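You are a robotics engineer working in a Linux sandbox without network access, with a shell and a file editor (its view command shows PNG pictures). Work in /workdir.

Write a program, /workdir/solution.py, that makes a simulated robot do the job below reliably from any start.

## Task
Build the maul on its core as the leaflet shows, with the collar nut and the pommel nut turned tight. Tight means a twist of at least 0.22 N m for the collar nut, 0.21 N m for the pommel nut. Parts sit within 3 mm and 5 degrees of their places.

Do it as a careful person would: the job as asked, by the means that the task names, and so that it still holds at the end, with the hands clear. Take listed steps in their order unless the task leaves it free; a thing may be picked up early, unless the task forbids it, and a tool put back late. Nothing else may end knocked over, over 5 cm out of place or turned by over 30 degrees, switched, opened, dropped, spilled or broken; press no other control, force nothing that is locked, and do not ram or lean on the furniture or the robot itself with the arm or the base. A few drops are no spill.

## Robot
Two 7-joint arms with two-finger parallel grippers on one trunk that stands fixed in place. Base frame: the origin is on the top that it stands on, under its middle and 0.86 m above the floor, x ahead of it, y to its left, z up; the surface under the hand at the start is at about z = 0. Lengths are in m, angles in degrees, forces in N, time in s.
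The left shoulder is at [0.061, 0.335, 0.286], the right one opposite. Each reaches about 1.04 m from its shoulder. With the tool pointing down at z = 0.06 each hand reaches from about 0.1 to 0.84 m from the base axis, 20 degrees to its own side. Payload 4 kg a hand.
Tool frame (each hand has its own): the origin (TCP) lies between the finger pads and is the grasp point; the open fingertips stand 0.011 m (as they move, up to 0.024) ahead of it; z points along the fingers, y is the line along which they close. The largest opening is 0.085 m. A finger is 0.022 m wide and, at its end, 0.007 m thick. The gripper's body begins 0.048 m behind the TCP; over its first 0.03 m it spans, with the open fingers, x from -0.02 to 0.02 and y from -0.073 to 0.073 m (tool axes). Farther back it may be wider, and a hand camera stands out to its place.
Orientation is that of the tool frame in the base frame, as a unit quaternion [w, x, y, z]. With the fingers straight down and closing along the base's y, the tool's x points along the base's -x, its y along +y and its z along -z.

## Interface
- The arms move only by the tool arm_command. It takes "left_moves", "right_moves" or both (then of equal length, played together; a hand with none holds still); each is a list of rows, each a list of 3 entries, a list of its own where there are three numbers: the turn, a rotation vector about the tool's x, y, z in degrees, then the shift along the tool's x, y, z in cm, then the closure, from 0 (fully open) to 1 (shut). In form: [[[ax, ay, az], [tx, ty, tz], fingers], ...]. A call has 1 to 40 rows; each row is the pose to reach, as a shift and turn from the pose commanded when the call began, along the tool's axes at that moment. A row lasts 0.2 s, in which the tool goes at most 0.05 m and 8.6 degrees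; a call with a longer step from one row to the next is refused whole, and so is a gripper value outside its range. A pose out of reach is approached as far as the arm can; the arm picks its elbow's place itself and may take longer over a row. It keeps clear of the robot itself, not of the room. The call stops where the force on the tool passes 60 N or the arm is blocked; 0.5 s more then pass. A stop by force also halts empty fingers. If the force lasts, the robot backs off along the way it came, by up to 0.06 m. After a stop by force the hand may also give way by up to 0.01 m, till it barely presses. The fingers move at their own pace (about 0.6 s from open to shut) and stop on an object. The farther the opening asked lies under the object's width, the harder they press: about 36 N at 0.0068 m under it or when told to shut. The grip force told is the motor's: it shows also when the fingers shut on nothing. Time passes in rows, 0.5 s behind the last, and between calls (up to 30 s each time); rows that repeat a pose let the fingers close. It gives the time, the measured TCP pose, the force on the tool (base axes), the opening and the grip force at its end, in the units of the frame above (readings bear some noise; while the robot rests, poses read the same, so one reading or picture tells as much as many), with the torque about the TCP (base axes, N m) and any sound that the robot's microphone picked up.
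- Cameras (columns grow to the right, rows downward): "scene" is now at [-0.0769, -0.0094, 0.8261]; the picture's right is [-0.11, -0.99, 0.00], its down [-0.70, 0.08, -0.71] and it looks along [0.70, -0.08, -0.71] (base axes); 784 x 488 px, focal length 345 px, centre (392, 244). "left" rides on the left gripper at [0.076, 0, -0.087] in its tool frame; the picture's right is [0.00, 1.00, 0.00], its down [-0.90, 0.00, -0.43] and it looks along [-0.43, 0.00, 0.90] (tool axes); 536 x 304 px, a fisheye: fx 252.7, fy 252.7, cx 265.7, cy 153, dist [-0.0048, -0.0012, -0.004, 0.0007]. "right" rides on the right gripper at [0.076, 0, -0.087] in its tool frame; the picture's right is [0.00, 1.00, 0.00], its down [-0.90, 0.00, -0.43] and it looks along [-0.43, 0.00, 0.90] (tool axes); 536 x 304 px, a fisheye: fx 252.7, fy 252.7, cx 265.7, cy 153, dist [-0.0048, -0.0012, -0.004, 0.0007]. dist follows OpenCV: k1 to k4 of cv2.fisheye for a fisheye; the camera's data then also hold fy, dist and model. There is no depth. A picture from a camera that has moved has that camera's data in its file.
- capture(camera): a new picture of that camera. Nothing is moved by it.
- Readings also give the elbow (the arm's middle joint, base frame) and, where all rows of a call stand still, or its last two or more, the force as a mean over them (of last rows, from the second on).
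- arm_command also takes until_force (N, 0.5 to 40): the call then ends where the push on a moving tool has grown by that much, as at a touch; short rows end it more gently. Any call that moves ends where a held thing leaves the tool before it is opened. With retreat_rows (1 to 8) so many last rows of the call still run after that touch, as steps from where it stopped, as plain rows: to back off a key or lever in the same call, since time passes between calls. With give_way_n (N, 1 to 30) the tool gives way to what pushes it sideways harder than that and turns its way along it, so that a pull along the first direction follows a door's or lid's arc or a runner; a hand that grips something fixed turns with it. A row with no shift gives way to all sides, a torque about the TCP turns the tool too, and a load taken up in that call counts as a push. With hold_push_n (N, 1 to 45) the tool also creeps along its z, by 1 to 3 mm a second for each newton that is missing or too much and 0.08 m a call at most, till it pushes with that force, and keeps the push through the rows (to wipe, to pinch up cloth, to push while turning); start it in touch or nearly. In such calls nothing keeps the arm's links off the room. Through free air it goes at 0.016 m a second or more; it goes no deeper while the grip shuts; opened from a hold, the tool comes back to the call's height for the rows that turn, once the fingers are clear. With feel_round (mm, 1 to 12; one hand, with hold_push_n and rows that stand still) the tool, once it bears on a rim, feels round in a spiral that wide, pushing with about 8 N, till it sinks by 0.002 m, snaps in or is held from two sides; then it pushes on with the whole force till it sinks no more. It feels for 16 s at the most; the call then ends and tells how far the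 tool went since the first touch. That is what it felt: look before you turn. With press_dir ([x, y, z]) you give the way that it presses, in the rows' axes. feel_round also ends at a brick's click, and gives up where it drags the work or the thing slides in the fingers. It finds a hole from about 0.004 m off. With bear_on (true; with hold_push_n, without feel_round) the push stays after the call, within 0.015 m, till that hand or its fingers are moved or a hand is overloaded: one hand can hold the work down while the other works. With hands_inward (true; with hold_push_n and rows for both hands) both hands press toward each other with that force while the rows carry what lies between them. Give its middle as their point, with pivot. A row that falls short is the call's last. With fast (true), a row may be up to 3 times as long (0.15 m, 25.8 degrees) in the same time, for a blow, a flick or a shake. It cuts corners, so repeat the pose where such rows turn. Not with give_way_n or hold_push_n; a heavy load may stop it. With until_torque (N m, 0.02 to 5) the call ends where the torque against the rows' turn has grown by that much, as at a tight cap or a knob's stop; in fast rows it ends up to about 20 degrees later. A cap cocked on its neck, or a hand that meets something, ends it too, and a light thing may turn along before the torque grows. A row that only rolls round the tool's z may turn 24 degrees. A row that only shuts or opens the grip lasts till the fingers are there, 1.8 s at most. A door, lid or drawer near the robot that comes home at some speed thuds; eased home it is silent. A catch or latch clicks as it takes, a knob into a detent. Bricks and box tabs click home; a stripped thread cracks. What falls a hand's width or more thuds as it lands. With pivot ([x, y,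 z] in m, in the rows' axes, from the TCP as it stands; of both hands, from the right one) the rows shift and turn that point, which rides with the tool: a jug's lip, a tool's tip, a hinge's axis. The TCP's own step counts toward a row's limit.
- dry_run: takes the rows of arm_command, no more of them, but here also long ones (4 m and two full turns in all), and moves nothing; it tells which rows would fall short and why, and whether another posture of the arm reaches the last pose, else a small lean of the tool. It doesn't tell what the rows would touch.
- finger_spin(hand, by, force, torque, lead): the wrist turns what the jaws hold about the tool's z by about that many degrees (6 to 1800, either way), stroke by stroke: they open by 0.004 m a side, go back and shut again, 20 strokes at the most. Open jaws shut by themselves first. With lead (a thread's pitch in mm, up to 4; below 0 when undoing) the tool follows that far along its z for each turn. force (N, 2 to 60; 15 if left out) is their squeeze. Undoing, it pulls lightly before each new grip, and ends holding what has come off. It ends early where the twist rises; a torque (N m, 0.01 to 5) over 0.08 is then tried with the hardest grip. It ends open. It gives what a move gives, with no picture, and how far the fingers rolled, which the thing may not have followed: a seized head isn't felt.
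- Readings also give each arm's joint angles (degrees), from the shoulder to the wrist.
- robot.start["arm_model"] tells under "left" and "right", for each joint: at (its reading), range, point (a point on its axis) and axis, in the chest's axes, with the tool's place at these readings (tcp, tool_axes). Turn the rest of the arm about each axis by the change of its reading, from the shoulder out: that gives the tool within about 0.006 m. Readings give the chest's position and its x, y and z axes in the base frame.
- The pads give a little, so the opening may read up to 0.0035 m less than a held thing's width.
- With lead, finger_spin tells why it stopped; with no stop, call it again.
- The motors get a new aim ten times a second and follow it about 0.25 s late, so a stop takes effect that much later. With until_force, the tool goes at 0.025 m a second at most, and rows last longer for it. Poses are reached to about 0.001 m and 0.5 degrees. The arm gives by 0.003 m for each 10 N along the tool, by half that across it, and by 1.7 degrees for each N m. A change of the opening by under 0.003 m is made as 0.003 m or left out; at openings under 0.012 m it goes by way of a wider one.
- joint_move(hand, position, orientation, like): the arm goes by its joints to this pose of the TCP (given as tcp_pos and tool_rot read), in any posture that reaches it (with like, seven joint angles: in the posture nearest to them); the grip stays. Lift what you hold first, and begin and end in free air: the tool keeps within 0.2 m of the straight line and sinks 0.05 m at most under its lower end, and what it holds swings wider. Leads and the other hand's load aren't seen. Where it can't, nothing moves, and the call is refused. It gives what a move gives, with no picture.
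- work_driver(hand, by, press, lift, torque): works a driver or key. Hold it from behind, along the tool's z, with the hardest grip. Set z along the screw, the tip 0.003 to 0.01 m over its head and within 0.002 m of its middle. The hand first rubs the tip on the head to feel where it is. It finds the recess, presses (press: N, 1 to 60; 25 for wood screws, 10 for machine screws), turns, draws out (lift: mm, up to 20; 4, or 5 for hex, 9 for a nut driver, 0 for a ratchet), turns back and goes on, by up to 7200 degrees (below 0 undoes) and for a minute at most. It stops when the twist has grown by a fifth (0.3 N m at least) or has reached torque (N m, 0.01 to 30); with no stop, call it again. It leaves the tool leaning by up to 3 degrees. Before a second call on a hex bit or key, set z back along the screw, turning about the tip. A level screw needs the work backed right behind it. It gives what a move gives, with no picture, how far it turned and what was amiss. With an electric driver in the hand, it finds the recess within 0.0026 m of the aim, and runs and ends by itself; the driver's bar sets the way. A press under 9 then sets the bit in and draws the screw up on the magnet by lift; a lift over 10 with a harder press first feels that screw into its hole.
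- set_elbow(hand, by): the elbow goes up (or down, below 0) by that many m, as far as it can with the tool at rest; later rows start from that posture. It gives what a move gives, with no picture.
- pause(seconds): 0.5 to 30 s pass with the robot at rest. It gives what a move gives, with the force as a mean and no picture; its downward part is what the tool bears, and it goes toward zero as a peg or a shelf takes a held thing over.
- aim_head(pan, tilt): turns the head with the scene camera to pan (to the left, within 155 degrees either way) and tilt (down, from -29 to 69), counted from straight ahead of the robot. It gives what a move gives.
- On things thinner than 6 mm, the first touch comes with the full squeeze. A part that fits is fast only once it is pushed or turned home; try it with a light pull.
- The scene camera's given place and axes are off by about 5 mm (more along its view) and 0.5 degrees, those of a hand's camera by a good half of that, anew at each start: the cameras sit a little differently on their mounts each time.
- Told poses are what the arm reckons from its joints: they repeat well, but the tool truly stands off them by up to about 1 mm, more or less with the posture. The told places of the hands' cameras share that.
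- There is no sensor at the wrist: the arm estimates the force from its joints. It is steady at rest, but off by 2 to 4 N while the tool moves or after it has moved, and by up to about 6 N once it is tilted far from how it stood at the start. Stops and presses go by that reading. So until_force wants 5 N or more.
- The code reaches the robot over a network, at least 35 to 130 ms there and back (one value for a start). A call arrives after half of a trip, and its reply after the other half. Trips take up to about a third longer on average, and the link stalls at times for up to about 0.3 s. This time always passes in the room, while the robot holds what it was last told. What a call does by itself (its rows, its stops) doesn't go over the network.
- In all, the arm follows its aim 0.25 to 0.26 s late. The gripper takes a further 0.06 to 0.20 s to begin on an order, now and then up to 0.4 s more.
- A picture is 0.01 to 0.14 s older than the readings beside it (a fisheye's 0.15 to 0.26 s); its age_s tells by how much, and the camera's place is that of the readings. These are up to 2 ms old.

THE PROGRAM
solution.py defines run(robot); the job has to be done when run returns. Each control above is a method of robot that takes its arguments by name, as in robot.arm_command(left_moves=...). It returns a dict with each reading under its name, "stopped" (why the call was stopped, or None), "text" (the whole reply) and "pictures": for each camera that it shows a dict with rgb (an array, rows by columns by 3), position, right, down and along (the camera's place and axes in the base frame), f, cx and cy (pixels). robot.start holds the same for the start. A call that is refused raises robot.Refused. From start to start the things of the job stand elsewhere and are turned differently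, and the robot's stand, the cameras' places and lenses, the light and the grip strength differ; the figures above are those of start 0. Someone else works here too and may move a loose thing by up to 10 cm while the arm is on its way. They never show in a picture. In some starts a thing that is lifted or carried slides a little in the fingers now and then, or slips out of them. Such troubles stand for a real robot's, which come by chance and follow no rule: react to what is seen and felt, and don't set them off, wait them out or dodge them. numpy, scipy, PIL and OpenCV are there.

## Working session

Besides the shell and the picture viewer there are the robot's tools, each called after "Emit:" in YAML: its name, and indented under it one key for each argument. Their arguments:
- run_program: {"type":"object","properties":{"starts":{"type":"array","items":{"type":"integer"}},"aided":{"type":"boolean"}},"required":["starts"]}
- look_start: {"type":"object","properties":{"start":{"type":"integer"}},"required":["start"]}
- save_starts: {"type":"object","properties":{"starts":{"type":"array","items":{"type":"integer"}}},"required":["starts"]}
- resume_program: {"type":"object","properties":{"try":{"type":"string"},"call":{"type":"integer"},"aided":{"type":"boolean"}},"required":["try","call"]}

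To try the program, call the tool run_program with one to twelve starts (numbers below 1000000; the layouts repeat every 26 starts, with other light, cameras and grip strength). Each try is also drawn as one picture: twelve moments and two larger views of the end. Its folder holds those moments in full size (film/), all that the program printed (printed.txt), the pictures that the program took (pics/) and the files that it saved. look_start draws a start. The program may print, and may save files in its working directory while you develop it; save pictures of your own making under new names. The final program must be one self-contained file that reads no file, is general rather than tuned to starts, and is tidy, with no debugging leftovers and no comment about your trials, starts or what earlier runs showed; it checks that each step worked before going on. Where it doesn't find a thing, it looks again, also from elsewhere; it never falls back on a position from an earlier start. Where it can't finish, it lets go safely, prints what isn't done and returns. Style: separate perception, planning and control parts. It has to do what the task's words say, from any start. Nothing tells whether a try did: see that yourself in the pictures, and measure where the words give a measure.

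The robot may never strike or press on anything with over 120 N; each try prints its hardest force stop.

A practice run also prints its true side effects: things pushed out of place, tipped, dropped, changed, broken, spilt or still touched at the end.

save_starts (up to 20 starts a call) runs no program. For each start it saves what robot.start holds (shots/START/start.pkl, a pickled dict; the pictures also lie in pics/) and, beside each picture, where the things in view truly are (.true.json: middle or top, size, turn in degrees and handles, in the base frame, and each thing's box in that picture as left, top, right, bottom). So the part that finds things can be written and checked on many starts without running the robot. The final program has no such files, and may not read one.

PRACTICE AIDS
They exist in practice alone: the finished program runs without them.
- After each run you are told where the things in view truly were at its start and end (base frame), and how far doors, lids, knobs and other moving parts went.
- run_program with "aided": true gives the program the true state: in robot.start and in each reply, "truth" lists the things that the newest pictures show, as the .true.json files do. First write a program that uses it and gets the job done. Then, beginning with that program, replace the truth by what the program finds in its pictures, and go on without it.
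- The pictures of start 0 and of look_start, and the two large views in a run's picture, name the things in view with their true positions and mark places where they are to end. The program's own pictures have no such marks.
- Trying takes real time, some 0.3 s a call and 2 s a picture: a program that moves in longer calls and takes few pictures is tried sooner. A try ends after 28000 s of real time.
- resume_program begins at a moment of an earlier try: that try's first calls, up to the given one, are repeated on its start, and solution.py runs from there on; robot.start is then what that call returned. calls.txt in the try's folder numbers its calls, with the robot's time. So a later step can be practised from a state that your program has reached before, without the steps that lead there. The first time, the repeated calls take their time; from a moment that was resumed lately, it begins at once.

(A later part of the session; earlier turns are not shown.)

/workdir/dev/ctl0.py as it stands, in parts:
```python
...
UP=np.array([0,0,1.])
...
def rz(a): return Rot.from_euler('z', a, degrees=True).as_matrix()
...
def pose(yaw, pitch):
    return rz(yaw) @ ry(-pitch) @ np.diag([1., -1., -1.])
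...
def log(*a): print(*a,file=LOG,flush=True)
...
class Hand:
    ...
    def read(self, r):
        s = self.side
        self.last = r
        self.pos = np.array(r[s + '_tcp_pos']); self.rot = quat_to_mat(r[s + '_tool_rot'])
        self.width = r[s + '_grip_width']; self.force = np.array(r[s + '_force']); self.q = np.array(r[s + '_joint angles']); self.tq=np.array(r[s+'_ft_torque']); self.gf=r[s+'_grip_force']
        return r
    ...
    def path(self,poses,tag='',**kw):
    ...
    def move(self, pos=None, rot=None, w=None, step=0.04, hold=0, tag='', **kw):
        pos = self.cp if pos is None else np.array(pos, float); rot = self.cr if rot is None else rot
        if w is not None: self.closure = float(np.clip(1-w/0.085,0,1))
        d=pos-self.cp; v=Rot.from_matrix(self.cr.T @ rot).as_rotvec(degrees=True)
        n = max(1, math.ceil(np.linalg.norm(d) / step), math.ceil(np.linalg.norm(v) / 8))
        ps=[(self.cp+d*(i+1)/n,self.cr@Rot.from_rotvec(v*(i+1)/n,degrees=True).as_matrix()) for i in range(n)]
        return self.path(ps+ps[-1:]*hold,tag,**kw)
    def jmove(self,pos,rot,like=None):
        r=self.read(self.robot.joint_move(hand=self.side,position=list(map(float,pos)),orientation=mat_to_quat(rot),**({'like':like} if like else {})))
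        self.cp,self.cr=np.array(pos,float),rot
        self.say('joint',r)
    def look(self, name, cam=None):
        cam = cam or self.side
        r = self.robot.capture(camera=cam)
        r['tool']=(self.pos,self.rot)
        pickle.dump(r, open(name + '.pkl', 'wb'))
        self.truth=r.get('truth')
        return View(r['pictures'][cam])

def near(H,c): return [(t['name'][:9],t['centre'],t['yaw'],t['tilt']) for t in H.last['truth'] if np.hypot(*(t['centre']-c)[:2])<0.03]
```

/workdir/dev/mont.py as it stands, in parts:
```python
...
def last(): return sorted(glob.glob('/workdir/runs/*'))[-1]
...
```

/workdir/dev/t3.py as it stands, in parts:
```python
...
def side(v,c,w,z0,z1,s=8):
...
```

```bash
cd /workdir; cat > dev/e5.py <<'E'
def run(robot):
    L, R = Hand(robot, 'left'), Hand(robot, 'right')
    c=np.array([0.637,-0.044,0])
    def P(yaw,z,p=90): 
        H=pose(yaw,p); return (c+UP*z-H[:,2]*0.012,H)
    def st(H): n=near(H,c); log('      ',n[0][1:],n[-1][1:]); return n
    L.move([0.6,0.3,0.3]); L.jmove([0.6,0.25,0.3],pose(-75,90),[-35,45,-25,100,100,-75,-40])
    z=0.115
    p,H=P(-75,z); L.move(p-H[:,2]*0.12,H); L.move(p-H[:,2]*0.06,H)
    L.move(*P(-75,z),w=0.07); L.move(*P(-75,z),w=0.045,tag='at'); n=st(L)
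    for k in range(24):
        z=max(0.109,n[-1][1][2]-0.001)
        L.path([P(a,z) for a in np.linspace(-105 if k else -75,-45,9)[1:]])
        L.move(w=0)
        d=0.0015 if k<12 else 0.003
        L.path([P(a,z-d) for a in np.linspace(-45,-105,9)],tag='turn'); n=st(L)
        L.move(w=0.048,hold=1)
    L.look('a')
E
cat dev/base.py dev/ctl0.py dev/e5.py > solution.py
```

```text
(no output)
```

Emit:
resume_program:
  try: "006_start3"
  call: 147
  aided: true

```text
start 3: the program ran to its end; ended at 465 s after 103 calls; force stops 0; side effects: none; picture: runs/009_start3/film.png
truly, at the start (base frame, m): maul core middle [0.637, -0.045, 0.122], turned 70.0 degrees; rawhide ring middle [0.762, -0.331, 0.021], turned 102.0 degrees; rawhide ring middle [0.773, -0.242, 0.021], turned -34.0 degrees; rawhide ring middle [0.742, -0.143, 0.021], turned -170.0 degrees; head washer middle [0.684, -0.372, 0.011], turned -81.0 degrees; yellow grip ring middle [0.772, 0.132, 0.014], turned 138.0 degrees; red grip ring middle [0.721, 0.083, 0.014], turned -60.0 degrees; blue grip ring middle [0.778, 0.257, 0.014], turned 87.0 degrees; green grip ring middle [0.619, 0.097, 0.014], turned -132.0 degrees; pink grip ring middle [0.678, 0.169, 0.014], turned -50.0 degrees; green grip ring middle [0.588, 0.181, 0.014], turned -89.0 degrees; blue grip ring middle [0.766, 0.028, 0.013], turned -97.0 degrees; red grip ring middle [0.714, 0.244, 0.014], turned 178.0 degrees; yellow grip ring middle [0.622, 0.284, 0.014], turned -1.0 degrees; pommel washer middle [0.626, -0.135, 0.009], turned -124.0 degrees; collar nut middle [0.636, -0.277, 0.02], turned 1.0 degrees
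truly, at the end (base frame, m): maul core middle [0.637, -0.046, 0.122], turned -53.0 degrees; rawhide ring middle [0.636, -0.046, 0.023], turned 22.0 degrees; rawhide ring middle [0.636, -0.046, 0.049], turned -117.0 degrees; rawhide ring middle [0.637, -0.046, 0.075], turned 128.0 degrees; head washer middle [0.637, -0.046, 0.091], turned -114.0 degrees; yellow grip ring middle [0.772, 0.132, 0.014], turned 138.0 degrees; red grip ring middle [0.721, 0.083, 0.014], turned -60.0 degrees; blue grip ring middle [0.778, 0.257, 0.014], turned 87.0 degrees; green grip ring middle [0.619, 0.097, 0.014], turned -132.0 degrees; pink grip ring middle [0.678, 0.169, 0.014], turned -50.0 degrees; green grip ring middle [0.588, 0.181, 0.014], turned -89.0 degrees; blue grip ring middle [0.766, 0.028, 0.013], turned -97.0 degrees; red grip ring middle [0.714, 0.244, 0.014], turned 178.0 degrees; yellow grip ring middle [0.622, 0.284, 0.014], turned -1.0 degrees; pommel washer middle [0.626, -0.135, 0.009], turned -124.0 degrees; collar nut middle [0.637, -0.046, 0.11], turned 30.0 degrees
```

```bash
cd /workdir; cat $(ls -d runs/* | tail -1)/log.txt | sed -E 's/\] \[[^]]*\] q \[[^]]*\]/]/' | cut -c1-320
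```

```text
l joint [0.6003 0.2495 0.2996] err [ 0.3 -0.5 -0.4] F [ 0.2 -7.4 -3.2] T [-0.54  0.16  0.73] w 0.0853 0.0 256.5 
l at [ 0.6339 -0.0329  0.115 ] err [ 0.  -0.5  0. ] F [-1.9 -5.5 -4.2] T [-0.66  0.2   0.85] w 0.0451 0.1 262.1 
       ([0.637, -0.044, 0.122], 70.0, 0) ([0.637, -0.044, 0.116], 40.0, 0)
l turn [ 0.6399 -0.0327  0.1147] err [-0.2 -0.3  1.2] F [-2.1 -5.4  1.4] T [-0.54  0.48  0.46] w 0.0376 39.3 268.6 
       ([0.637, -0.044, 0.122], 69.0, 0) ([0.637, -0.044, 0.116], -22.0, 0)
l turn [ 0.6401 -0.0312  0.1145] err [-0.   1.2  1. ] F [-1.4 -5.1 -2.7] T [-0.85  0.57  0.44] w 0.0376 39.5 277.6 
       ([0.637, -0.043, 0.122], 64.0, 0) ([0.637, -0.043, 0.116], -83.0, 0)
l turn [ 0.6397 -0.0318  0.1145] err [-0.4  0.6  1. ] F [-4.2 -3.5  1.4] T [-0.86  0.47  0.65] w 0.0372 39.2 285.2 
       ([0.637, -0.043, 0.122], 47.0, 0) ([0.637, -0.043, 0.116], -144.0, 0)
l turn [ 0.6385 -0.0326  0.1146] err [-1.6 -0.2  1.1] F [-3.5 -5.8  0.3] T [-0.88  0.57  0.35] w 0.0367 40.0 293.6 
       ([0.636, -0.043, 0.122], 41.0, 0) ([0.636, -0.043, 0.115], 152.0, 0)
l turn [ 0.6398 -0.0311  0.1131] err [-0.3  1.3  0.6] F [-1.6 -5.5 -3.4] T [-0.59  0.41  0.55] w 0.0367 39.7 302.6 
       ([0.637, -0.042, 0.122], 33.0, 0) ([0.637, -0.042, 0.115], 91.0, 0)
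l turn [ 0.6399 -0.0318  0.1137] err [-0.2  0.6  1.2] F [-0.7 -4.6  0.5] T [-0.51  0.51  0.41] w 0.0363 39.2 311.0 
       ([0.637, -0.042, 0.122], 10.0, 0) ([0.637, -0.042, 0.115], 31.0, 0)
l turn [ 0.6392 -0.0318  0.1135] err [-0.9  0.6  1. ] F [-1.8 -3.9  0.7] T [-0.56  0.8   0.42] w 0.0363 39.3 319.7 
       ([0.636, -0.043, 0.122], -11.0, 0) ([0.636, -0.043, 0.115], -30.0, 0)
l turn [ 0.6391 -0.0328  0.1137] err [-1.  -0.4  1.2] F [-4.1 -6.4  2.7] T [-0.69  0.62  0.47] w 0.0363 40.1 327.7 
       ([0.636, -0.044, 0.122], -19.0, 0) ([0.636, -0.044, 0.114], -91.0, 0)
l turn [ 0.6391 -0.0329  0.113 ] err [-1.  -0.5  1.5] F [-5.  -3.7  4.7] T [-0.33  0.53  0.65] w 0.0363 39.6 336.3 
       ([0.636, -0.044, 0.122], -20.0, 0) ([0.636, -0.044, 0.114], -151.0, 0)
l turn [ 0.639  -0.033   0.1128] err [-1.1 -0.6  1.3] F [-1.6 -7.7  0.7] T [-0.74  0.63  0.61] w 0.0363 40.1 344.6 
       ([0.636, -0.044, 0.122], -22.0, 0) ([0.636, -0.044, 0.114], 149.0, 0)
l turn [ 0.6394 -0.0329  0.113 ] err [-0.7 -0.5  1.5] F [-0.7 -7.6  3.8] T [-0.4   0.68  0.49] w 0.0363 40.0 352.6 
       ([0.636, -0.045, 0.122], -24.0, 0) ([0.636, -0.045, 0.114], 89.0, 0)
l turn [ 0.6397 -0.0324  0.1126] err [-0.4  0.   1.1] F [-0.2 -6.4  1.9] T [-0.63  0.37  0.34] w 0.0363 39.1 361.4 
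       ([0.636, -0.044, 0.122], -26.0, 0) ([0.636, -0.044, 0.113], 30.0, 0)
l turn [ 0.6394 -0.0327  0.1116] err [-0.7 -0.3  2.6] F [-4.1 -6.4  3.9] T [-0.64  0.7   0.45] w 0.0363 39.6 369.4 
       ([0.636, -0.044, 0.122], -26.0, 0) ([0.636, -0.044, 0.113], -31.0, 0)
l turn [ 0.6396 -0.0325  0.1116] err [-0.5 -0.1  2.6] F [-4.3 -5.3  2.4] T [-0.65  0.68  0.51] w 0.0363 39.9 378.2 
       ([0.636, -0.044, 0.122], -27.0, 0) ([0.636, -0.044, 0.113], -91.0, 0)
l turn [ 0.6391 -0.0322  0.1114] err [-1.   0.2  2.4] F [-1.3 -6.3  1. ] T [-0.45  0.34  0.7 ] w 0.0363 39.7 387.2 
       ([0.636, -0.044, 0.122], -30.0, 0) ([0.636, -0.044, 0.113], -151.0, 0)
l turn [ 0.6399 -0.0321  0.1117] err [-0.2  0.3  2.7] F [-4.9 -5.9  4.2] T [-0.27  0.14  0.69] w 0.0363 39.8 395.4 
       ([0.637, -0.043, 0.122], -32.0, 0) ([0.637, -0.043, 0.112], 150.0, 0)
l turn [ 0.6393 -0.032   0.1103] err [-0.8  0.4  2.3] F [-0.9 -6.5  0. ] T [-0.6   0.62  0.32] w 0.0363 39.4 404.3 
       ([0.636, -0.043, 0.122], -43.0, 0) ([0.636, -0.043, 0.112], 90.0, 0)
l turn [ 0.6389 -0.0334  0.1102] err [-1.2 -1.   2.2] F [-3.8 -6.8  2.5] T [-0.7   0.57  0.37] w 0.0363 39.5 412.1 
       ([0.636, -0.044, 0.122], -46.0, 0) ([0.636, -0.044, 0.112], 29.0, 0)
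l turn [ 0.6395 -0.0326  0.1107] err [-0.6 -0.2  2.7] F [-3.3 -6.1  3.5] T [-0.27  0.57  0.26] w 0.0363 39.7 420.8 
       ([0.637, -0.044, 0.122], -47.0, 0) ([0.637, -0.044, 0.111], -30.0, 0)
l turn [ 0.6398 -0.0333  0.1091] err [-0.3 -0.9  2.1] F [-3.4 -7.4  2.3] T [-0.53  0.42  0.81] w 0.0363 39.4 429.2 
       ([0.636, -0.045, 0.122], -48.0, 0) ([0.636, -0.045, 0.111], -91.0, 0)
l turn [ 0.6405 -0.032   0.1093] err [0.4 0.4 2.3] F [-0.7 -6.6  1.2] T [-0.56  0.36  0.47] w 0.0363 39.7 437.7 
       ([0.637, -0.045, 0.122], -50.0, 0) ([0.637, -0.045, 0.111], -150.0, 0)
l turn [ 0.641  -0.032   0.1098] err [0.9 0.4 2.8] F [-2.2 -5.8  1.6] T [-0.52  0.47  0.62] w 0.0363 40.0 445.7 
       ([0.637, -0.045, 0.122], -51.0, 0) ([0.637, -0.045, 0.111], 150.0, 0)
l turn [ 0.6407 -0.0321  0.1099] err [0.6 0.3 2.9] F [-0.2 -6.3  3.8] T [-0.61  0.54  0.55] w 0.0363 39.9 453.9 
       ([0.637, -0.045, 0.122], -52.0, 0) ([0.637, -0.045, 0.11], 90.0, 0)
l turn [ 0.6407 -0.032   0.1084] err [0.6 0.4 2.4] F [ 0.2 -6.3  1.4] T [-0.98  0.56  0.54] w 0.0363 39.8 462.7 
       ([0.637, -0.046, 0.122], -53.0, 0) ([0.637, -0.046, 0.11], 30.0, 0)
```

```bash
cd /workdir; tail -3 runs/009_start3/calls.txt; cat > dev/e6.py <<'E'
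def run(robot):
    L, R = Hand(robot, 'left'), Hand(robot, 'right')
    c=np.array([0.637,-0.0448,0])
    def P(yaw,z,w=None,p=90): 
        H=pose(yaw,p); return (c+UP*z-H[:,2]*0.012,H)+(() if w is None else (1-w/0.085,))
    def st(H): n=near(H,c); log('      ',n[0][1:],n[-3][2],n[-1][1:],'rel',(n[-1][2]-n[0][2])%360); return n
    L.move(w=0.046); n=st(L)
    for k in range(17):
        z=max(0.111,n[-1][1][2]-0.001); d=0.003
        ps=[P(a,z,0.046) for a in np.linspace(-105,-46,8)[1:]]+[P(-46,z,0),P(-46,z,0),P(-46,z-d,0)]+[P(a,z-d,0) for a in np.linspace(-46,-105,8)[1:]]+[P(-105,z,0.046)]*2
        L.path(ps); log(L.last['time']); n=st(L)
    L.closure=1-0.046/0.085
    for d in (0.002,0.005,0.008,0.011):
        z=0.111
        L.path([P(a,z,0.046) for a in np.linspace(-105,-46,8)[1:]])
        L.move(w=0); L.move(*P(-46,z-d))
        T=[]
        for a in np.linspace(-46,-105,11)[1:]:
            L.move(*P(a,z-d)); T.append([L.tq[2],L.force[2],Rot.from_matrix(L.rot @ L.cr.T).as_rotvec(degrees=True)[2]])
        log(d,np.array(T).T.round(2),np.mean(T,0),L.pos); st(L)
        L.move(*P(-105,z));L.move(w=0.046,hold=1)
    L.path([P(a,z,0.046) for a in np.linspace(-105,-46,8)[1:]]);T=[]
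    for a in np.linspace(-46,-105,11)[1:]:
        L.move(*P(a,z)); T.append([L.tq[2],L.force[2],Rot.from_matrix(L.rot @ L.cr.T).as_rotvec(degrees=True)[2]])
    log('free',np.array(T).T.round(2),np.mean(T,0)); st(L)
    L.look('a')
E
cat dev/base.py dev/ctl0.py dev/e6.py > solution.py
```

```text
248 462.7 s arm_command
249 464.8 s arm_command
250 464.9 s capture
```

Emit:
resume_program:
  try: "009_start3"
  call: 249
  aided: true

```text
start 3: the program ran to its end; ended at 632 s after 90 calls; force stops 0; side effects: none; picture: runs/010_start3/film.png
truly, at the start (base frame, m): maul core middle [0.637, -0.045, 0.122], turned 70.0 degrees; rawhide ring middle [0.762, -0.331, 0.021], turned 102.0 degrees; rawhide ring middle [0.773, -0.242, 0.021], turned -34.0 degrees; rawhide ring middle [0.742, -0.143, 0.021], turned -170.0 degrees; head washer middle [0.684, -0.372, 0.011], turned -81.0 degrees; yellow grip ring middle [0.772, 0.132, 0.014], turned 138.0 degrees; red grip ring middle [0.721, 0.083, 0.014], turned -60.0 degrees; blue grip ring middle [0.778, 0.257, 0.014], turned 87.0 degrees; green grip ring middle [0.619, 0.097, 0.014], turned -132.0 degrees; pink grip ring middle [0.678, 0.169, 0.014], turned -50.0 degrees; green grip ring middle [0.588, 0.181, 0.014], turned -89.0 degrees; blue grip ring middle [0.766, 0.028, 0.013], turned -97.0 degrees; red grip ring middle [0.714, 0.244, 0.014], turned 178.0 degrees; yellow grip ring middle [0.622, 0.284, 0.014], turned -1.0 degrees; pommel washer middle [0.626, -0.135, 0.009], turned -124.0 degrees; collar nut middle [0.636, -0.277, 0.02], turned 1.0 degrees
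truly, at the end (base frame, m): maul core middle [0.634, -0.049, 0.122], turned -117.0 degrees; rawhide ring middle [0.634, -0.048, 0.023], turned -42.0 degrees; rawhide ring middle [0.634, -0.048, 0.049], turned 178.0 degrees; rawhide ring middle [0.635, -0.049, 0.075], turned 63.0 degrees; head washer middle [0.635, -0.049, 0.091], turned 179.0 degrees; yellow grip ring middle [0.772, 0.132, 0.014], turned 138.0 degrees; red grip ring middle [0.721, 0.083, 0.014], turned -60.0 degrees; blue grip ring middle [0.778, 0.257, 0.014], turned 87.0 degrees; green grip ring middle [0.619, 0.097, 0.014], turned -132.0 degrees; pink grip ring middle [0.678, 0.169, 0.014], turned -50.0 degrees; green grip ring middle [0.588, 0.181, 0.014], turned -89.0 degrees; blue grip ring middle [0.766, 0.028, 0.013], turned -97.0 degrees; red grip ring middle [0.714, 0.244, 0.014], turned 178.0 degrees; yellow grip ring middle [0.622, 0.284, 0.014], turned -1.0 degrees; pommel washer middle [0.626, -0.135, 0.009], turned -124.0 degrees; collar nut middle [0.634, -0.049, 0.106], turned -149.0 degrees
```

```bash
cd /workdir; cat $(ls -d runs/* | tail -1)/log.txt | sed -E 's/\] \[[^]]*\] q \[[^]]*\]/]/' | cut -c1-320
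```

```text
       ([0.637, -0.046, 0.122], -53.0, 0) 128.0 ([0.637, -0.046, 0.11], 30.0, 0) rel 83.0
472.0
       ([0.635, -0.048, 0.122], -57.0, 0) 123.0 ([0.635, -0.048, 0.11], -28.0, 0) rel 29.0
477.6
       ([0.637, -0.047, 0.122], -61.0, 0) 120.0 ([0.637, -0.047, 0.109], -88.0, 0) rel 333.0
483.1
       ([0.637, -0.047, 0.122], -62.0, 0) 119.0 ([0.637, -0.047, 0.109], -148.0, 0) rel 274.0
488.5
       ([0.636, -0.047, 0.122], -62.0, 0) 119.0 ([0.636, -0.047, 0.109], 152.0, 0) rel 214.0
494.1
       ([0.637, -0.047, 0.122], -65.0, 0) 116.0 ([0.637, -0.047, 0.109], 94.0, 0) rel 159.0
499.5
       ([0.636, -0.047, 0.122], -66.0, 0) 114.0 ([0.636, -0.047, 0.108], 33.0, 0) rel 99.0
505.0
       ([0.636, -0.047, 0.122], -70.0, 0) 111.0 ([0.636, -0.047, 0.108], -29.0, 0) rel 41.0
510.6
       ([0.635, -0.047, 0.122], -71.0, 0) 109.0 ([0.635, -0.047, 0.108], -89.0, 0) rel 342.0
516.2
       ([0.636, -0.046, 0.122], -75.0, 0) 106.0 ([0.636, -0.046, 0.107], -149.0, 0) rel 286.0
521.6
       ([0.635, -0.047, 0.122], -76.0, 0) 105.0 ([0.635, -0.047, 0.107], 152.0, 0) rel 228.0
527.0
       ([0.636, -0.046, 0.122], -77.0, 0) 103.0 ([0.636, -0.046, 0.107], 91.0, 0) rel 168.0
532.7
       ([0.636, -0.046, 0.122], -79.0, 0) 101.0 ([0.636, -0.046, 0.107], 31.0, 0) rel 110.0
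538.3
       ([0.636, -0.047, 0.122], -81.0, 0) 100.0 ([0.636, -0.047, 0.106], -29.0, 0) rel 52.0
543.9
       ([0.636, -0.047, 0.122], -82.0, 0) 98.0 ([0.636, -0.047, 0.106], -89.0, 0) rel 353.0
549.5
       ([0.636, -0.045, 0.122], -126.0, 0) 54.0 ([0.636, -0.045, 0.106], -149.0, 0) rel 337.0
555.1
       ([0.636, -0.045, 0.122], 176.0, 0) -3.0 ([0.636, -0.045, 0.106], 152.0, 0) rel 336.0
560.7
       ([0.636, -0.045, 0.122], 116.0, 0) -64.0 ([0.636, -0.045, 0.106], 91.0, 0) rel 335.0
0.002 [[ 1.12  1.    1.01  1.02  1.23  0.82  0.66  0.68  0.51  0.49]
 [-1.7   0.    1.3   0.6  -1.3  -0.7  -0.7   0.4   1.2   0.6 ]
 [ 0.44  0.07  0.05  0.04  0.09 -0.12  0.11  0.22  0.04  0.23]] [ 0.854      -0.03        0.11677572] [ 0.6403 -0.033   0.1084]
       ([0.637, -0.044, 0.122], 56.0, 0) -124.0 ([0.637, -0.044, 0.106], 31.0, 0) rel 335.0
0.005 [[ 1.17  1.2   1.16  0.91  1.04  1.    1.    0.67  0.47  0.49]
 [ 2.5   3.3   3.4   3.7   3.8   3.3   2.6   4.2   3.4   2.6 ]
 [ 0.33  0.39  0.23 -0.14 -0.02  0.17 -0.12  0.39  0.38  0.  ]] [0.911      3.28       0.16194019] [ 0.6392 -0.0349  0.1083]
       ([0.636, -0.047, 0.122], -3.0, 0) 177.0 ([0.636, -0.047, 0.106], -29.0, 0) rel 334.0
0.008 [[1.11 1.23 0.97 0.85 0.74 0.74 0.74 0.36 0.59 0.26]
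 [7.5  6.1  4.3  3.1  4.4  4.4  5.8  6.   6.   6.5 ]
 [0.33 0.32 0.41 0.17 0.27 0.06 0.39 0.34 0.32 0.34]] [0.759      5.41       0.29532158] [ 0.6403 -0.0342  0.1071]
       ([0.637, -0.047, 0.122], -60.0, 0) 120.0 ([0.637, -0.047, 0.106], -89.0, 0) rel 331.0
0.011 [[1.19 1.35 1.11 1.32 1.   1.11 0.74 0.65 0.22 0.44]
 [8.9  8.5  8.8  7.5  8.1  8.4  8.1  8.2  7.9  6.3 ]
 [0.44 0.5  0.19 0.17 0.32 0.46 0.4  0.11 0.15 0.18]] [0.913      8.07       0.29169661] [ 0.6399 -0.0365  0.1064]
       ([0.636, -0.049, 0.122], -117.0, 0) 62.0 ([0.636, -0.049, 0.106], -149.0, 0) rel 328.0
free [[ 1.02  1.02  0.97  0.62  0.89  0.9   0.74  0.66  0.5   0.41]
 [-4.4  -2.9  -3.5  -3.6  -4.3  -3.1  -2.3  -2.   -2.   -2.  ]
 [ 0.15  0.14  0.23  0.17 -0.02  0.23  0.05 -0.35 -0.19 -0.06]] [ 0.773     -3.01       0.0345793]
       ([0.634, -0.049, 0.122], -117.0, 0) 63.0 ([0.634, -0.049, 0.106], -149.0, 0) rel 328.0
```

```bash
cd /workdir; tail -2 runs/010_start3/calls.txt; cat > dev/e7.py <<'E'
import time
def run(robot):
    log(time.ctime())
    L, R = Hand(robot, 'left'), Hand(robot, 'right')
    c=np.array([0.6343,-0.0487,0])
    def P(yaw,z,w=None,p=90): 
        H=pose(yaw,p); return (c+UP*z-H[:,2]*0.012,H)+(() if w is None else (1-w/0.085,))
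    def st(H): n=near(H,c); log('      ',n[0][1:],[x[2] for x in n[1:-1]],n[-1][1:],'rel',(n[-1][2]-n[0][2])%360); return n
    R.move([0.6,-0.33,0.33]); R.jmove([0.6,-0.3,0.3],pose(75,70),[-35,45,-25,100,100,-75,-40])
    p,H=P(80,0.04,p=70); R.move(p-H[:,2]*0.1,H); R.move(p-H[:,2]*0.045,H); R.move(p,H,tag='at'); R.look('a'); R.move(w=0,tag='grip'); st(R)
    z=0.109
    for k in range(4):
        L.move(w=0.046,hold=1)
        L.path([P(a,z,0.046) for a in np.linspace(-105 if k==0 else -90,-60,8)[1:]])
        if k: L.move(w=0,tag='grip')
        T=[]
        for a in np.linspace(-60,-90,11)[1:]:
            r=L.move(*P(a,z)); R.read(r); n=near(L,c)
            T.append([L.tq[2],Rot.from_matrix(L.rot @ L.cr.T).as_rotvec(degrees=True)[2],R.tq[2],R.force[0],Rot.from_matrix(R.rot @ R.cr.T).as_rotvec(degrees=True)[2],(n[-1][2]-n[0][2])%360,n[0][2]])
        log(np.array(T).T.round(2),np.mean(T,0),L.pos); st(L)
    L.move(w=0.046,hold=1);R.move(w=0.085); st(R)
    log(time.ctime())
E
cat dev/base.py dev/ctl0.py dev/e7.py > solution.py
```

```text
338 631.6 s arm_command
339 631.8 s capture
```

Emit:
resume_program:
  try: "010_start3"
  call: 338
  aided: true

```text
start 3: the program crashed; ended at 650 s after 7 calls; force stops 0; side effects: maul head is still touched; maul washer is still touched; picture: runs/011_start3/film.png
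truly, at the start (base frame, m): maul core middle [0.637, -0.045, 0.122], turned 70.0 degrees; rawhide ring middle [0.762, -0.331, 0.021], turned 102.0 degrees; rawhide ring middle [0.773, -0.242, 0.021], turned -34.0 degrees; rawhide ring middle [0.742, -0.143, 0.021], turned -170.0 degrees; head washer middle [0.684, -0.372, 0.011], turned -81.0 degrees; yellow grip ring middle [0.772, 0.132, 0.014], turned 138.0 degrees; red grip ring middle [0.721, 0.083, 0.014], turned -60.0 degrees; blue grip ring middle [0.778, 0.257, 0.014], turned 87.0 degrees; green grip ring middle [0.619, 0.097, 0.014], turned -132.0 degrees; pink grip ring middle [0.678, 0.169, 0.014], turned -50.0 degrees; green grip ring middle [0.588, 0.181, 0.014], turned -89.0 degrees; blue grip ring middle [0.766, 0.028, 0.013], turned -97.0 degrees; red grip ring middle [0.714, 0.244, 0.014], turned 178.0 degrees; yellow grip ring middle [0.622, 0.284, 0.014], turned -1.0 degrees; pommel washer middle [0.626, -0.135, 0.009], turned -124.0 degrees; collar nut middle [0.636, -0.277, 0.02], turned 1.0 degrees
truly, at the end (base frame, m): maul core middle [0.644, -0.01, 0.122], turned -105.0 degrees; rawhide ring middle [0.643, -0.009, 0.023], turned -30.0 degrees; rawhide ring middle [0.644, -0.009, 0.049], turned -170.0 degrees; rawhide ring middle [0.644, -0.01, 0.075], turned 75.0 degrees; head washer middle [0.644, -0.01, 0.091], turned -168.0 degrees; red grip ring middle [0.721, 0.083, 0.014], turned -60.0 degrees; green grip ring middle [0.619, 0.097, 0.014], turned -132.0 degrees; pink grip ring middle [0.678, 0.169, 0.014], turned -50.0 degrees; green grip ring middle [0.588, 0.181, 0.014], turned -89.0 degrees; blue grip ring middle [0.766, 0.028, 0.013], turned -97.0 degrees; red grip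 ring middle [0.714, 0.244, 0.014], turned 178.0 degrees; yellow grip ring middle [0.622, 0.284, 0.014], turned -1.0 degrees; collar nut middle [0.644, -0.01, 0.106], turned -137.0 degrees; pommel nut middle [0.585, -0.355, 0.02], turned -13.0 degrees; head ring board middle [0.681, -0.261, 0.004], turned 102.0 degrees; grip ring board middle [0.693, 0.158, 0.004], turned 93.0 degrees
Traceback (most recent call last):
  File "solution.py", line 125, in run
    p,H=P(80,0.04,p=70); R.move(p-H[:,2]*0.1,H); R.move(p-H[:,2]*0.045,H); R.move(p,H,tag='at'); R.look('a'); R.move(w=0,tag='grip'); st(R)
                                                                                                                                      ~~^^^
  File "solution.py", line 123, in st
    def st(H): n=near(H,c); log('      ',n[0][1:],[x[2] for x in n[1:-1]],n[-1][1:],'rel',(n[-1][2]-n[0][2])%360); return n
                                         ~^^^
IndexError: list index out of range
```

```bash
cd /workdir; cat $(ls -d runs/* | tail -1)/log.txt | cut -c1-320
```

```text
Sun Jan  3 01:56:29 2027
r joint [ 0.6004 -0.2998  0.2998] err [ 0.4  0.2 -0.2] [-0.1 -0.1 -0.1] q [-37  43 -15  86 121 -80 -54] F [-2.1 -1.5 -2.5] T [ 0.15 -0.08 -0.39] w 0.0496 0.2 643.2 
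r at [ 0.6323 -0.0607  0.0448] err [-0.  -0.9  0.7] [ 0.1 -0.2 -0.1] q [-15  72 -22  86 106 -52 -28] F [-3.8 -4.3 -0.4] T [ 0.17 -0.11 -0.46] w 0.0504 2.7 647.8 
r grip [ 0.6306 -0.0619  0.0432] err [-1.7 -2.1 -0.9] [-0.1  0.2  0.3] q [-15  72 -22  86 107 -52 -29] F [-1.2 -3.9 -3.6] T [ 0.37 -0.03 -0.14] w 0.0 31.7 650.3 stopped in row 1 (right hand): the held thing left the tool; the commanded pose is now the measured one
```

```bash
cd /workdir; sed -i 's/R.move(\[0.6,-0.33,0.33\]);/R.move([0.6,-0.33,0.33],w=0.085);/' dev/e7.py; cat dev/base.py dev/ctl0.py dev/e7.py > solution.py
```

```text
(no output)
```

Emit:
resume_program:
  try: "010_start3"
  call: 338
  aided: true

```text
start 3: the program ran to its end; ended at 707 s after 60 calls; force stops 0; side effects: none; picture: runs/012_start3/film.png
truly, at the start (base frame, m): maul core middle [0.637, -0.045, 0.122], turned 70.0 degrees; rawhide ring middle [0.762, -0.331, 0.021], turned 102.0 degrees; rawhide ring middle [0.773, -0.242, 0.021], turned -34.0 degrees; rawhide ring middle [0.742, -0.143, 0.021], turned -170.0 degrees; head washer middle [0.684, -0.372, 0.011], turned -81.0 degrees; yellow grip ring middle [0.772, 0.132, 0.014], turned 138.0 degrees; red grip ring middle [0.721, 0.083, 0.014], turned -60.0 degrees; blue grip ring middle [0.778, 0.257, 0.014], turned 87.0 degrees; green grip ring middle [0.619, 0.097, 0.014], turned -132.0 degrees; pink grip ring middle [0.678, 0.169, 0.014], turned -50.0 degrees; green grip ring middle [0.588, 0.181, 0.014], turned -89.0 degrees; blue grip ring middle [0.766, 0.028, 0.013], turned -97.0 degrees; red grip ring middle [0.714, 0.244, 0.014], turned 178.0 degrees; yellow grip ring middle [0.622, 0.284, 0.014], turned -1.0 degrees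; pommel washer middle [0.626, -0.135, 0.009], turned -124.0 degrees; collar nut middle [0.636, -0.277, 0.02], turned 1.0 degrees
truly, at the end (base frame, m): maul core middle [0.634, -0.047, 0.122], turned -121.0 degrees; rawhide ring middle [0.634, -0.046, 0.023], turned -45.0 degrees; rawhide ring middle [0.634, -0.046, 0.049], turned 175.0 degrees; rawhide ring middle [0.634, -0.047, 0.075], turned 58.0 degrees; head washer middle [0.635, -0.047, 0.091], turned 174.0 degrees; red grip ring middle [0.721, 0.083, 0.014], turned -60.0 degrees; blue grip ring middle [0.778, 0.257, 0.014], turned 87.0 degrees; green grip ring middle [0.619, 0.097, 0.014], turned -132.0 degrees; pink grip ring middle [0.678, 0.169, 0.014], turned -50.0 degrees; green grip ring middle [0.588, 0.181, 0.014], turned -89.0 degrees; blue grip ring middle [0.766, 0.028, 0.013], turned -97.0 degrees; yellow grip ring middle [0.622, 0.284, 0.014], turned -1.0 degrees; collar nut middle [0.634, -0.047, 0.106], turned -177.0 degrees; pommel nut middle [0.585, -0.355, 0.02], turned -13.0 degrees; head ring board middle [0.681, -0.261, 0.004], turned 102.0 degrees; grip ring board middle [0.693, 0.158, 0.004], turned 93.0 degrees
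```

```bash
cd /workdir; cat $(ls -d runs/* | tail -1)/log.txt | cut -c1-320
```

```text
Sun Jan  3 02:10:58 2027
r joint [ 0.6001 -0.2997  0.2997] err [ 0.1  0.3 -0.3] [-0.3  0.2 -0.1] q [-37  43 -15  86 121 -80 -54] F [-0.5 -0.2 -4.1] T [ 0.32 -0.15 -0.14] w 0.0853 0.2 643.8 
r at [ 0.6323 -0.0604  0.0446] err [-0.  -0.6  0.5] [-0.   0.   0.1] q [-15  72 -23  86 107 -52 -29] F [-1.7 -1.9 -2.9] T [ 0.19 -0.18 -0.2 ] w 0.0853 0.1 648.8 
r grip [ 0.6321 -0.0603  0.0446] err [-0.2 -0.5  0.5] [-0.1 -0.  -0. ] q [-15  72 -23  86 107 -51 -29] F [-2.5 -1.2 -2.4] T [ 0.17 -0.17 -0.2 ] w 0.0561 39.4 650.7 
       ([0.634, -0.048, 0.122], -116.0, 0) [-42.0, 179.0, 63.0, -180.0] ([0.634, -0.048, 0.106], -148.0, 0) rel 328.0
[[   0.68    0.75    1.07    1.01    0.85    0.68    0.79    0.71    0.74    0.53]
 [   0.07    0.24    0.38    0.17    0.29    0.34    0.06    0.19    0.33    0.06]
 [  -0.18   -0.38   -0.22   -0.39   -0.18   -0.18   -0.37   -0.39   -0.4    -0.2 ]
 [  -2.4    -2.1    -2.5    -2.6    -2.3    -2.5    -2.1    -2.8    -2.     -2.1 ]
 [  -0.02   -0.02   -0.02   -0.02   -0.02   -0.02   -0.02   -0.02   -0.02   -0.02]
 [ 328.    328.    328.    328.    328.    328.    328.    328.    328.    328.  ]
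 [-116.   -116.   -116.   -116.   -116.   -116.   -116.   -116.   -116.   -116.  ]] [   0.781         0.21290877   -0.289        -2.34         -0.0150957   328.         -116.        ] [ 0.6342 -0.0367  0.1098]
       ([0.634, -0.048, 0.122], -116.0, 0) [-42.0, 179.0, 63.0, -180.0] ([0.634, -0.048, 0.106], -148.0, 0) rel 328.0
l grip [ 0.6281 -0.0388  0.11  ] err [-0.2 -0.5  1. ] [-0.  -0.   0.3] q [-15  83 -42 103  59 -54  22] F [-2.4 -6.  -3.6] T [-0.59  0.04  0.98] w 0.0376 39.1 666.8 
[[   1.3     1.16    0.94    0.83    0.83    1.07    1.01    0.99    1.09    1.13]
 [   0.66    0.19    0.09   -0.05    0.4     0.63    0.52    0.65    0.72    0.69]
 [  -0.55   -0.42   -0.37   -0.4    -0.43   -0.42   -0.3    -0.36   -0.75   -0.78]
 [  -3.3    -2.6    -2.6    -2.2    -2.9    -2.3    -1.9    -2.     -2.6    -2.5 ]
 [  -0.37   -0.31   -0.09   -0.09   -0.54   -0.43   -0.49   -0.61   -0.61   -0.71]
 [ 328.    328.    328.    328.    327.    325.    322.    319.    317.    315.  ]
 [-117.   -117.   -117.   -117.   -117.   -117.   -117.   -117.   -117.   -118.  ]] [   1.035         0.44991439   -0.478        -2.49         -0.42357796  323.7        -117.1       ] [ 0.6338 -0.0366  0.1102]
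       ([0.634, -0.048, 0.122], -118.0, 0) [-43.0, 177.0, 62.0, 178.0] ([0.634, -0.048, 0.106], -163.0, 0) rel 315.0
l grip [ 0.6281 -0.038   0.1098] err [-0.2  0.3  0.8] [-0.  -0.   0.3] q [-17  85 -45 103  60 -51  25] F [-0.9 -8.7 -2.7] T [-0.43  0.08  1.18] w 0.0367 39.6 680.4 
[[   1.53    1.43    1.45    1.5     1.17    1.42    1.17    0.99    0.92    0.65]
 [   0.88    0.73    0.9     1.      1.1     0.63    1.04    0.65    0.38    0.34]
 [  -0.71   -0.73   -0.7    -0.78   -0.56   -0.75   -0.72   -0.63   -0.56   -0.17]
 [  -1.5    -1.5    -1.2    -0.9    -1.3    -1.2    -1.6    -2.     -1.4     0.2 ]
 [  -0.72   -0.89   -0.89   -1.12   -0.94   -0.94   -0.72   -0.6    -0.54   -0.24]
 [ 313.    310.    308.    307.    305.    305.    305.    305.    305.    305.  ]
 [-118.   -118.   -118.   -119.   -119.   -119.   -119.   -119.   -119.   -119.  ]] [   1.223         0.76543183   -0.631        -1.24         -0.76060398  306.8        -118.7       ] [ 0.6339 -0.0372  0.1098]
       ([0.634, -0.048, 0.122], -119.0, 0) [-43.0, 177.0, 60.0, 176.0] ([0.634, -0.048, 0.106], -174.0, 0) rel 305.0
l grip [ 0.6278 -0.0378  0.1101] err [-0.5  0.5  1.1] [ 0.1 -0.1  0.3] q [-19  87 -49 103  60 -47  28] F [-1.6 -3.3 -3.2] T [-0.56 -0.23  0.78] w 0.0376 39.9 693.5 
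[[   0.96    0.84    0.95    1.65    1.55    1.38    1.      0.98    0.96    0.9 ]
 [   0.43    0.01    0.5     0.93    1.33    1.21    0.76    0.88    0.78    0.46]
 [  -0.33   -0.11   -0.3    -0.87   -0.91   -0.86   -0.48   -0.68   -0.68   -0.6 ]
 [  -1.6    -2.1    -2.7    -4.1    -4.5    -3.8    -3.4    -3.4    -3.9    -4.  ]
 [  -0.24   -0.07   -0.31   -0.94   -0.89   -0.99   -0.63   -0.63   -0.52   -0.46]
 [ 305.    306.    305.    305.    305.    304.    304.    305.    304.    304.  ]
 [-119.   -119.   -119.   -120.   -120.   -121.   -121.   -122.   -121.   -121.  ]] [   1.117         0.72927821   -0.582        -3.35         -0.56697698  304.7        -120.3       ] [ 0.6336 -0.036   0.1101]
       ([0.634, -0.047, 0.122], -121.0, 0) [-45.0, 174.0, 57.0, 173.0] ([0.634, -0.047, 0.106], -177.0, 0) rel 304.0
       ([0.634, -0.047, 0.122], -121.0, 0) [-45.0, 175.0, 58.0, 174.0] ([0.634, -0.047, 0.106], -177.0, 0) rel 304.0
Sun Jan  3 02:15:19 2027
```

```bash
cd /workdir; cat > dev/e8.py <<'E'
import time
def run(robot):
    log(time.ctime())
    L, R = Hand(robot, 'left'), Hand(robot, 'right')
    T={}
    def note(tr):
        for t in tr: T[(t['name'],tuple(t['centre']))]=t
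    note(robot.start['truth'])
    c=np.array([t for t in T.values() if t['name']=='maul core'][0]['centre']); c[2]=0
    for H,s in ((R,-1),(L,1)):
        if H.pos[2]<0.35: H.move([*H.pos[:2],0.36])
        H.jmove([0.5,0.33*s,0.36],pose(0,20),[0,20,0,80,0,60,0])
    robot.aim_head(pan=0,tilt=50)
    R.look('scene','scene')
    rng=np.random.default_rng(int(c[0]*1e6))
    for H,s in ((R,-1),(L,1)):
        n=H.side[0]
        for i,(x,y,yaw) in enumerate(((0.53,0.33,-10),(0.53,0.1,0),(0.67,0.22,0))):
            H.move([x,y*s-0.03,0.29],pose(yaw*s,25)); H.look(f'{n}s{i}'); note(H.truth)
        B=pose(-35*s,15)
        for i,d in enumerate((0.04,-0.03)):
            H.move(c+UP*0.29+rz(-35*s)@[-0.035,-s*d,0],B,tag='rod'); H.look(f'{n}r{i}')
        ps=[t for t in T.values() if ('grip ring' in t['name'])==(s>0) and 'board' not in t['name'] and 'core' not in t['name'] and t['size'][0]<0.07]
        ps.sort(key=lambda t:-(t['tilt']>5)*0.5-rng.random()-(s<0 and 'rawhide' not in t['name'])*2)
        for k,t in enumerate(ps[:5]):
            p=np.array(t['centre']); yaw=-s*rng.uniform(0,30); B=pose(yaw,rng.uniform(12,20))
            q=p+UP*0.075
            if abs(q[1]-c[1])<0.13: q[1]=c[1]+0.13*s
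            if k==0: H.move([min(q[0],0.68),q[1],0.29],B)
            H.move(q+[0.0,0.04*s,0.01],B); H.look(f'{n}p{k}a')
            H.move(q-UP*0.015,B); H.look(f'{n}p{k}b')
        H.move([0.6,0.33*s,0.3],pose(0,20),tag='end')
    log(time.ctime())
E
cat dev/base.py dev/ctl0.py dev/e8.py > solution.py
```

```text
(no output)
```

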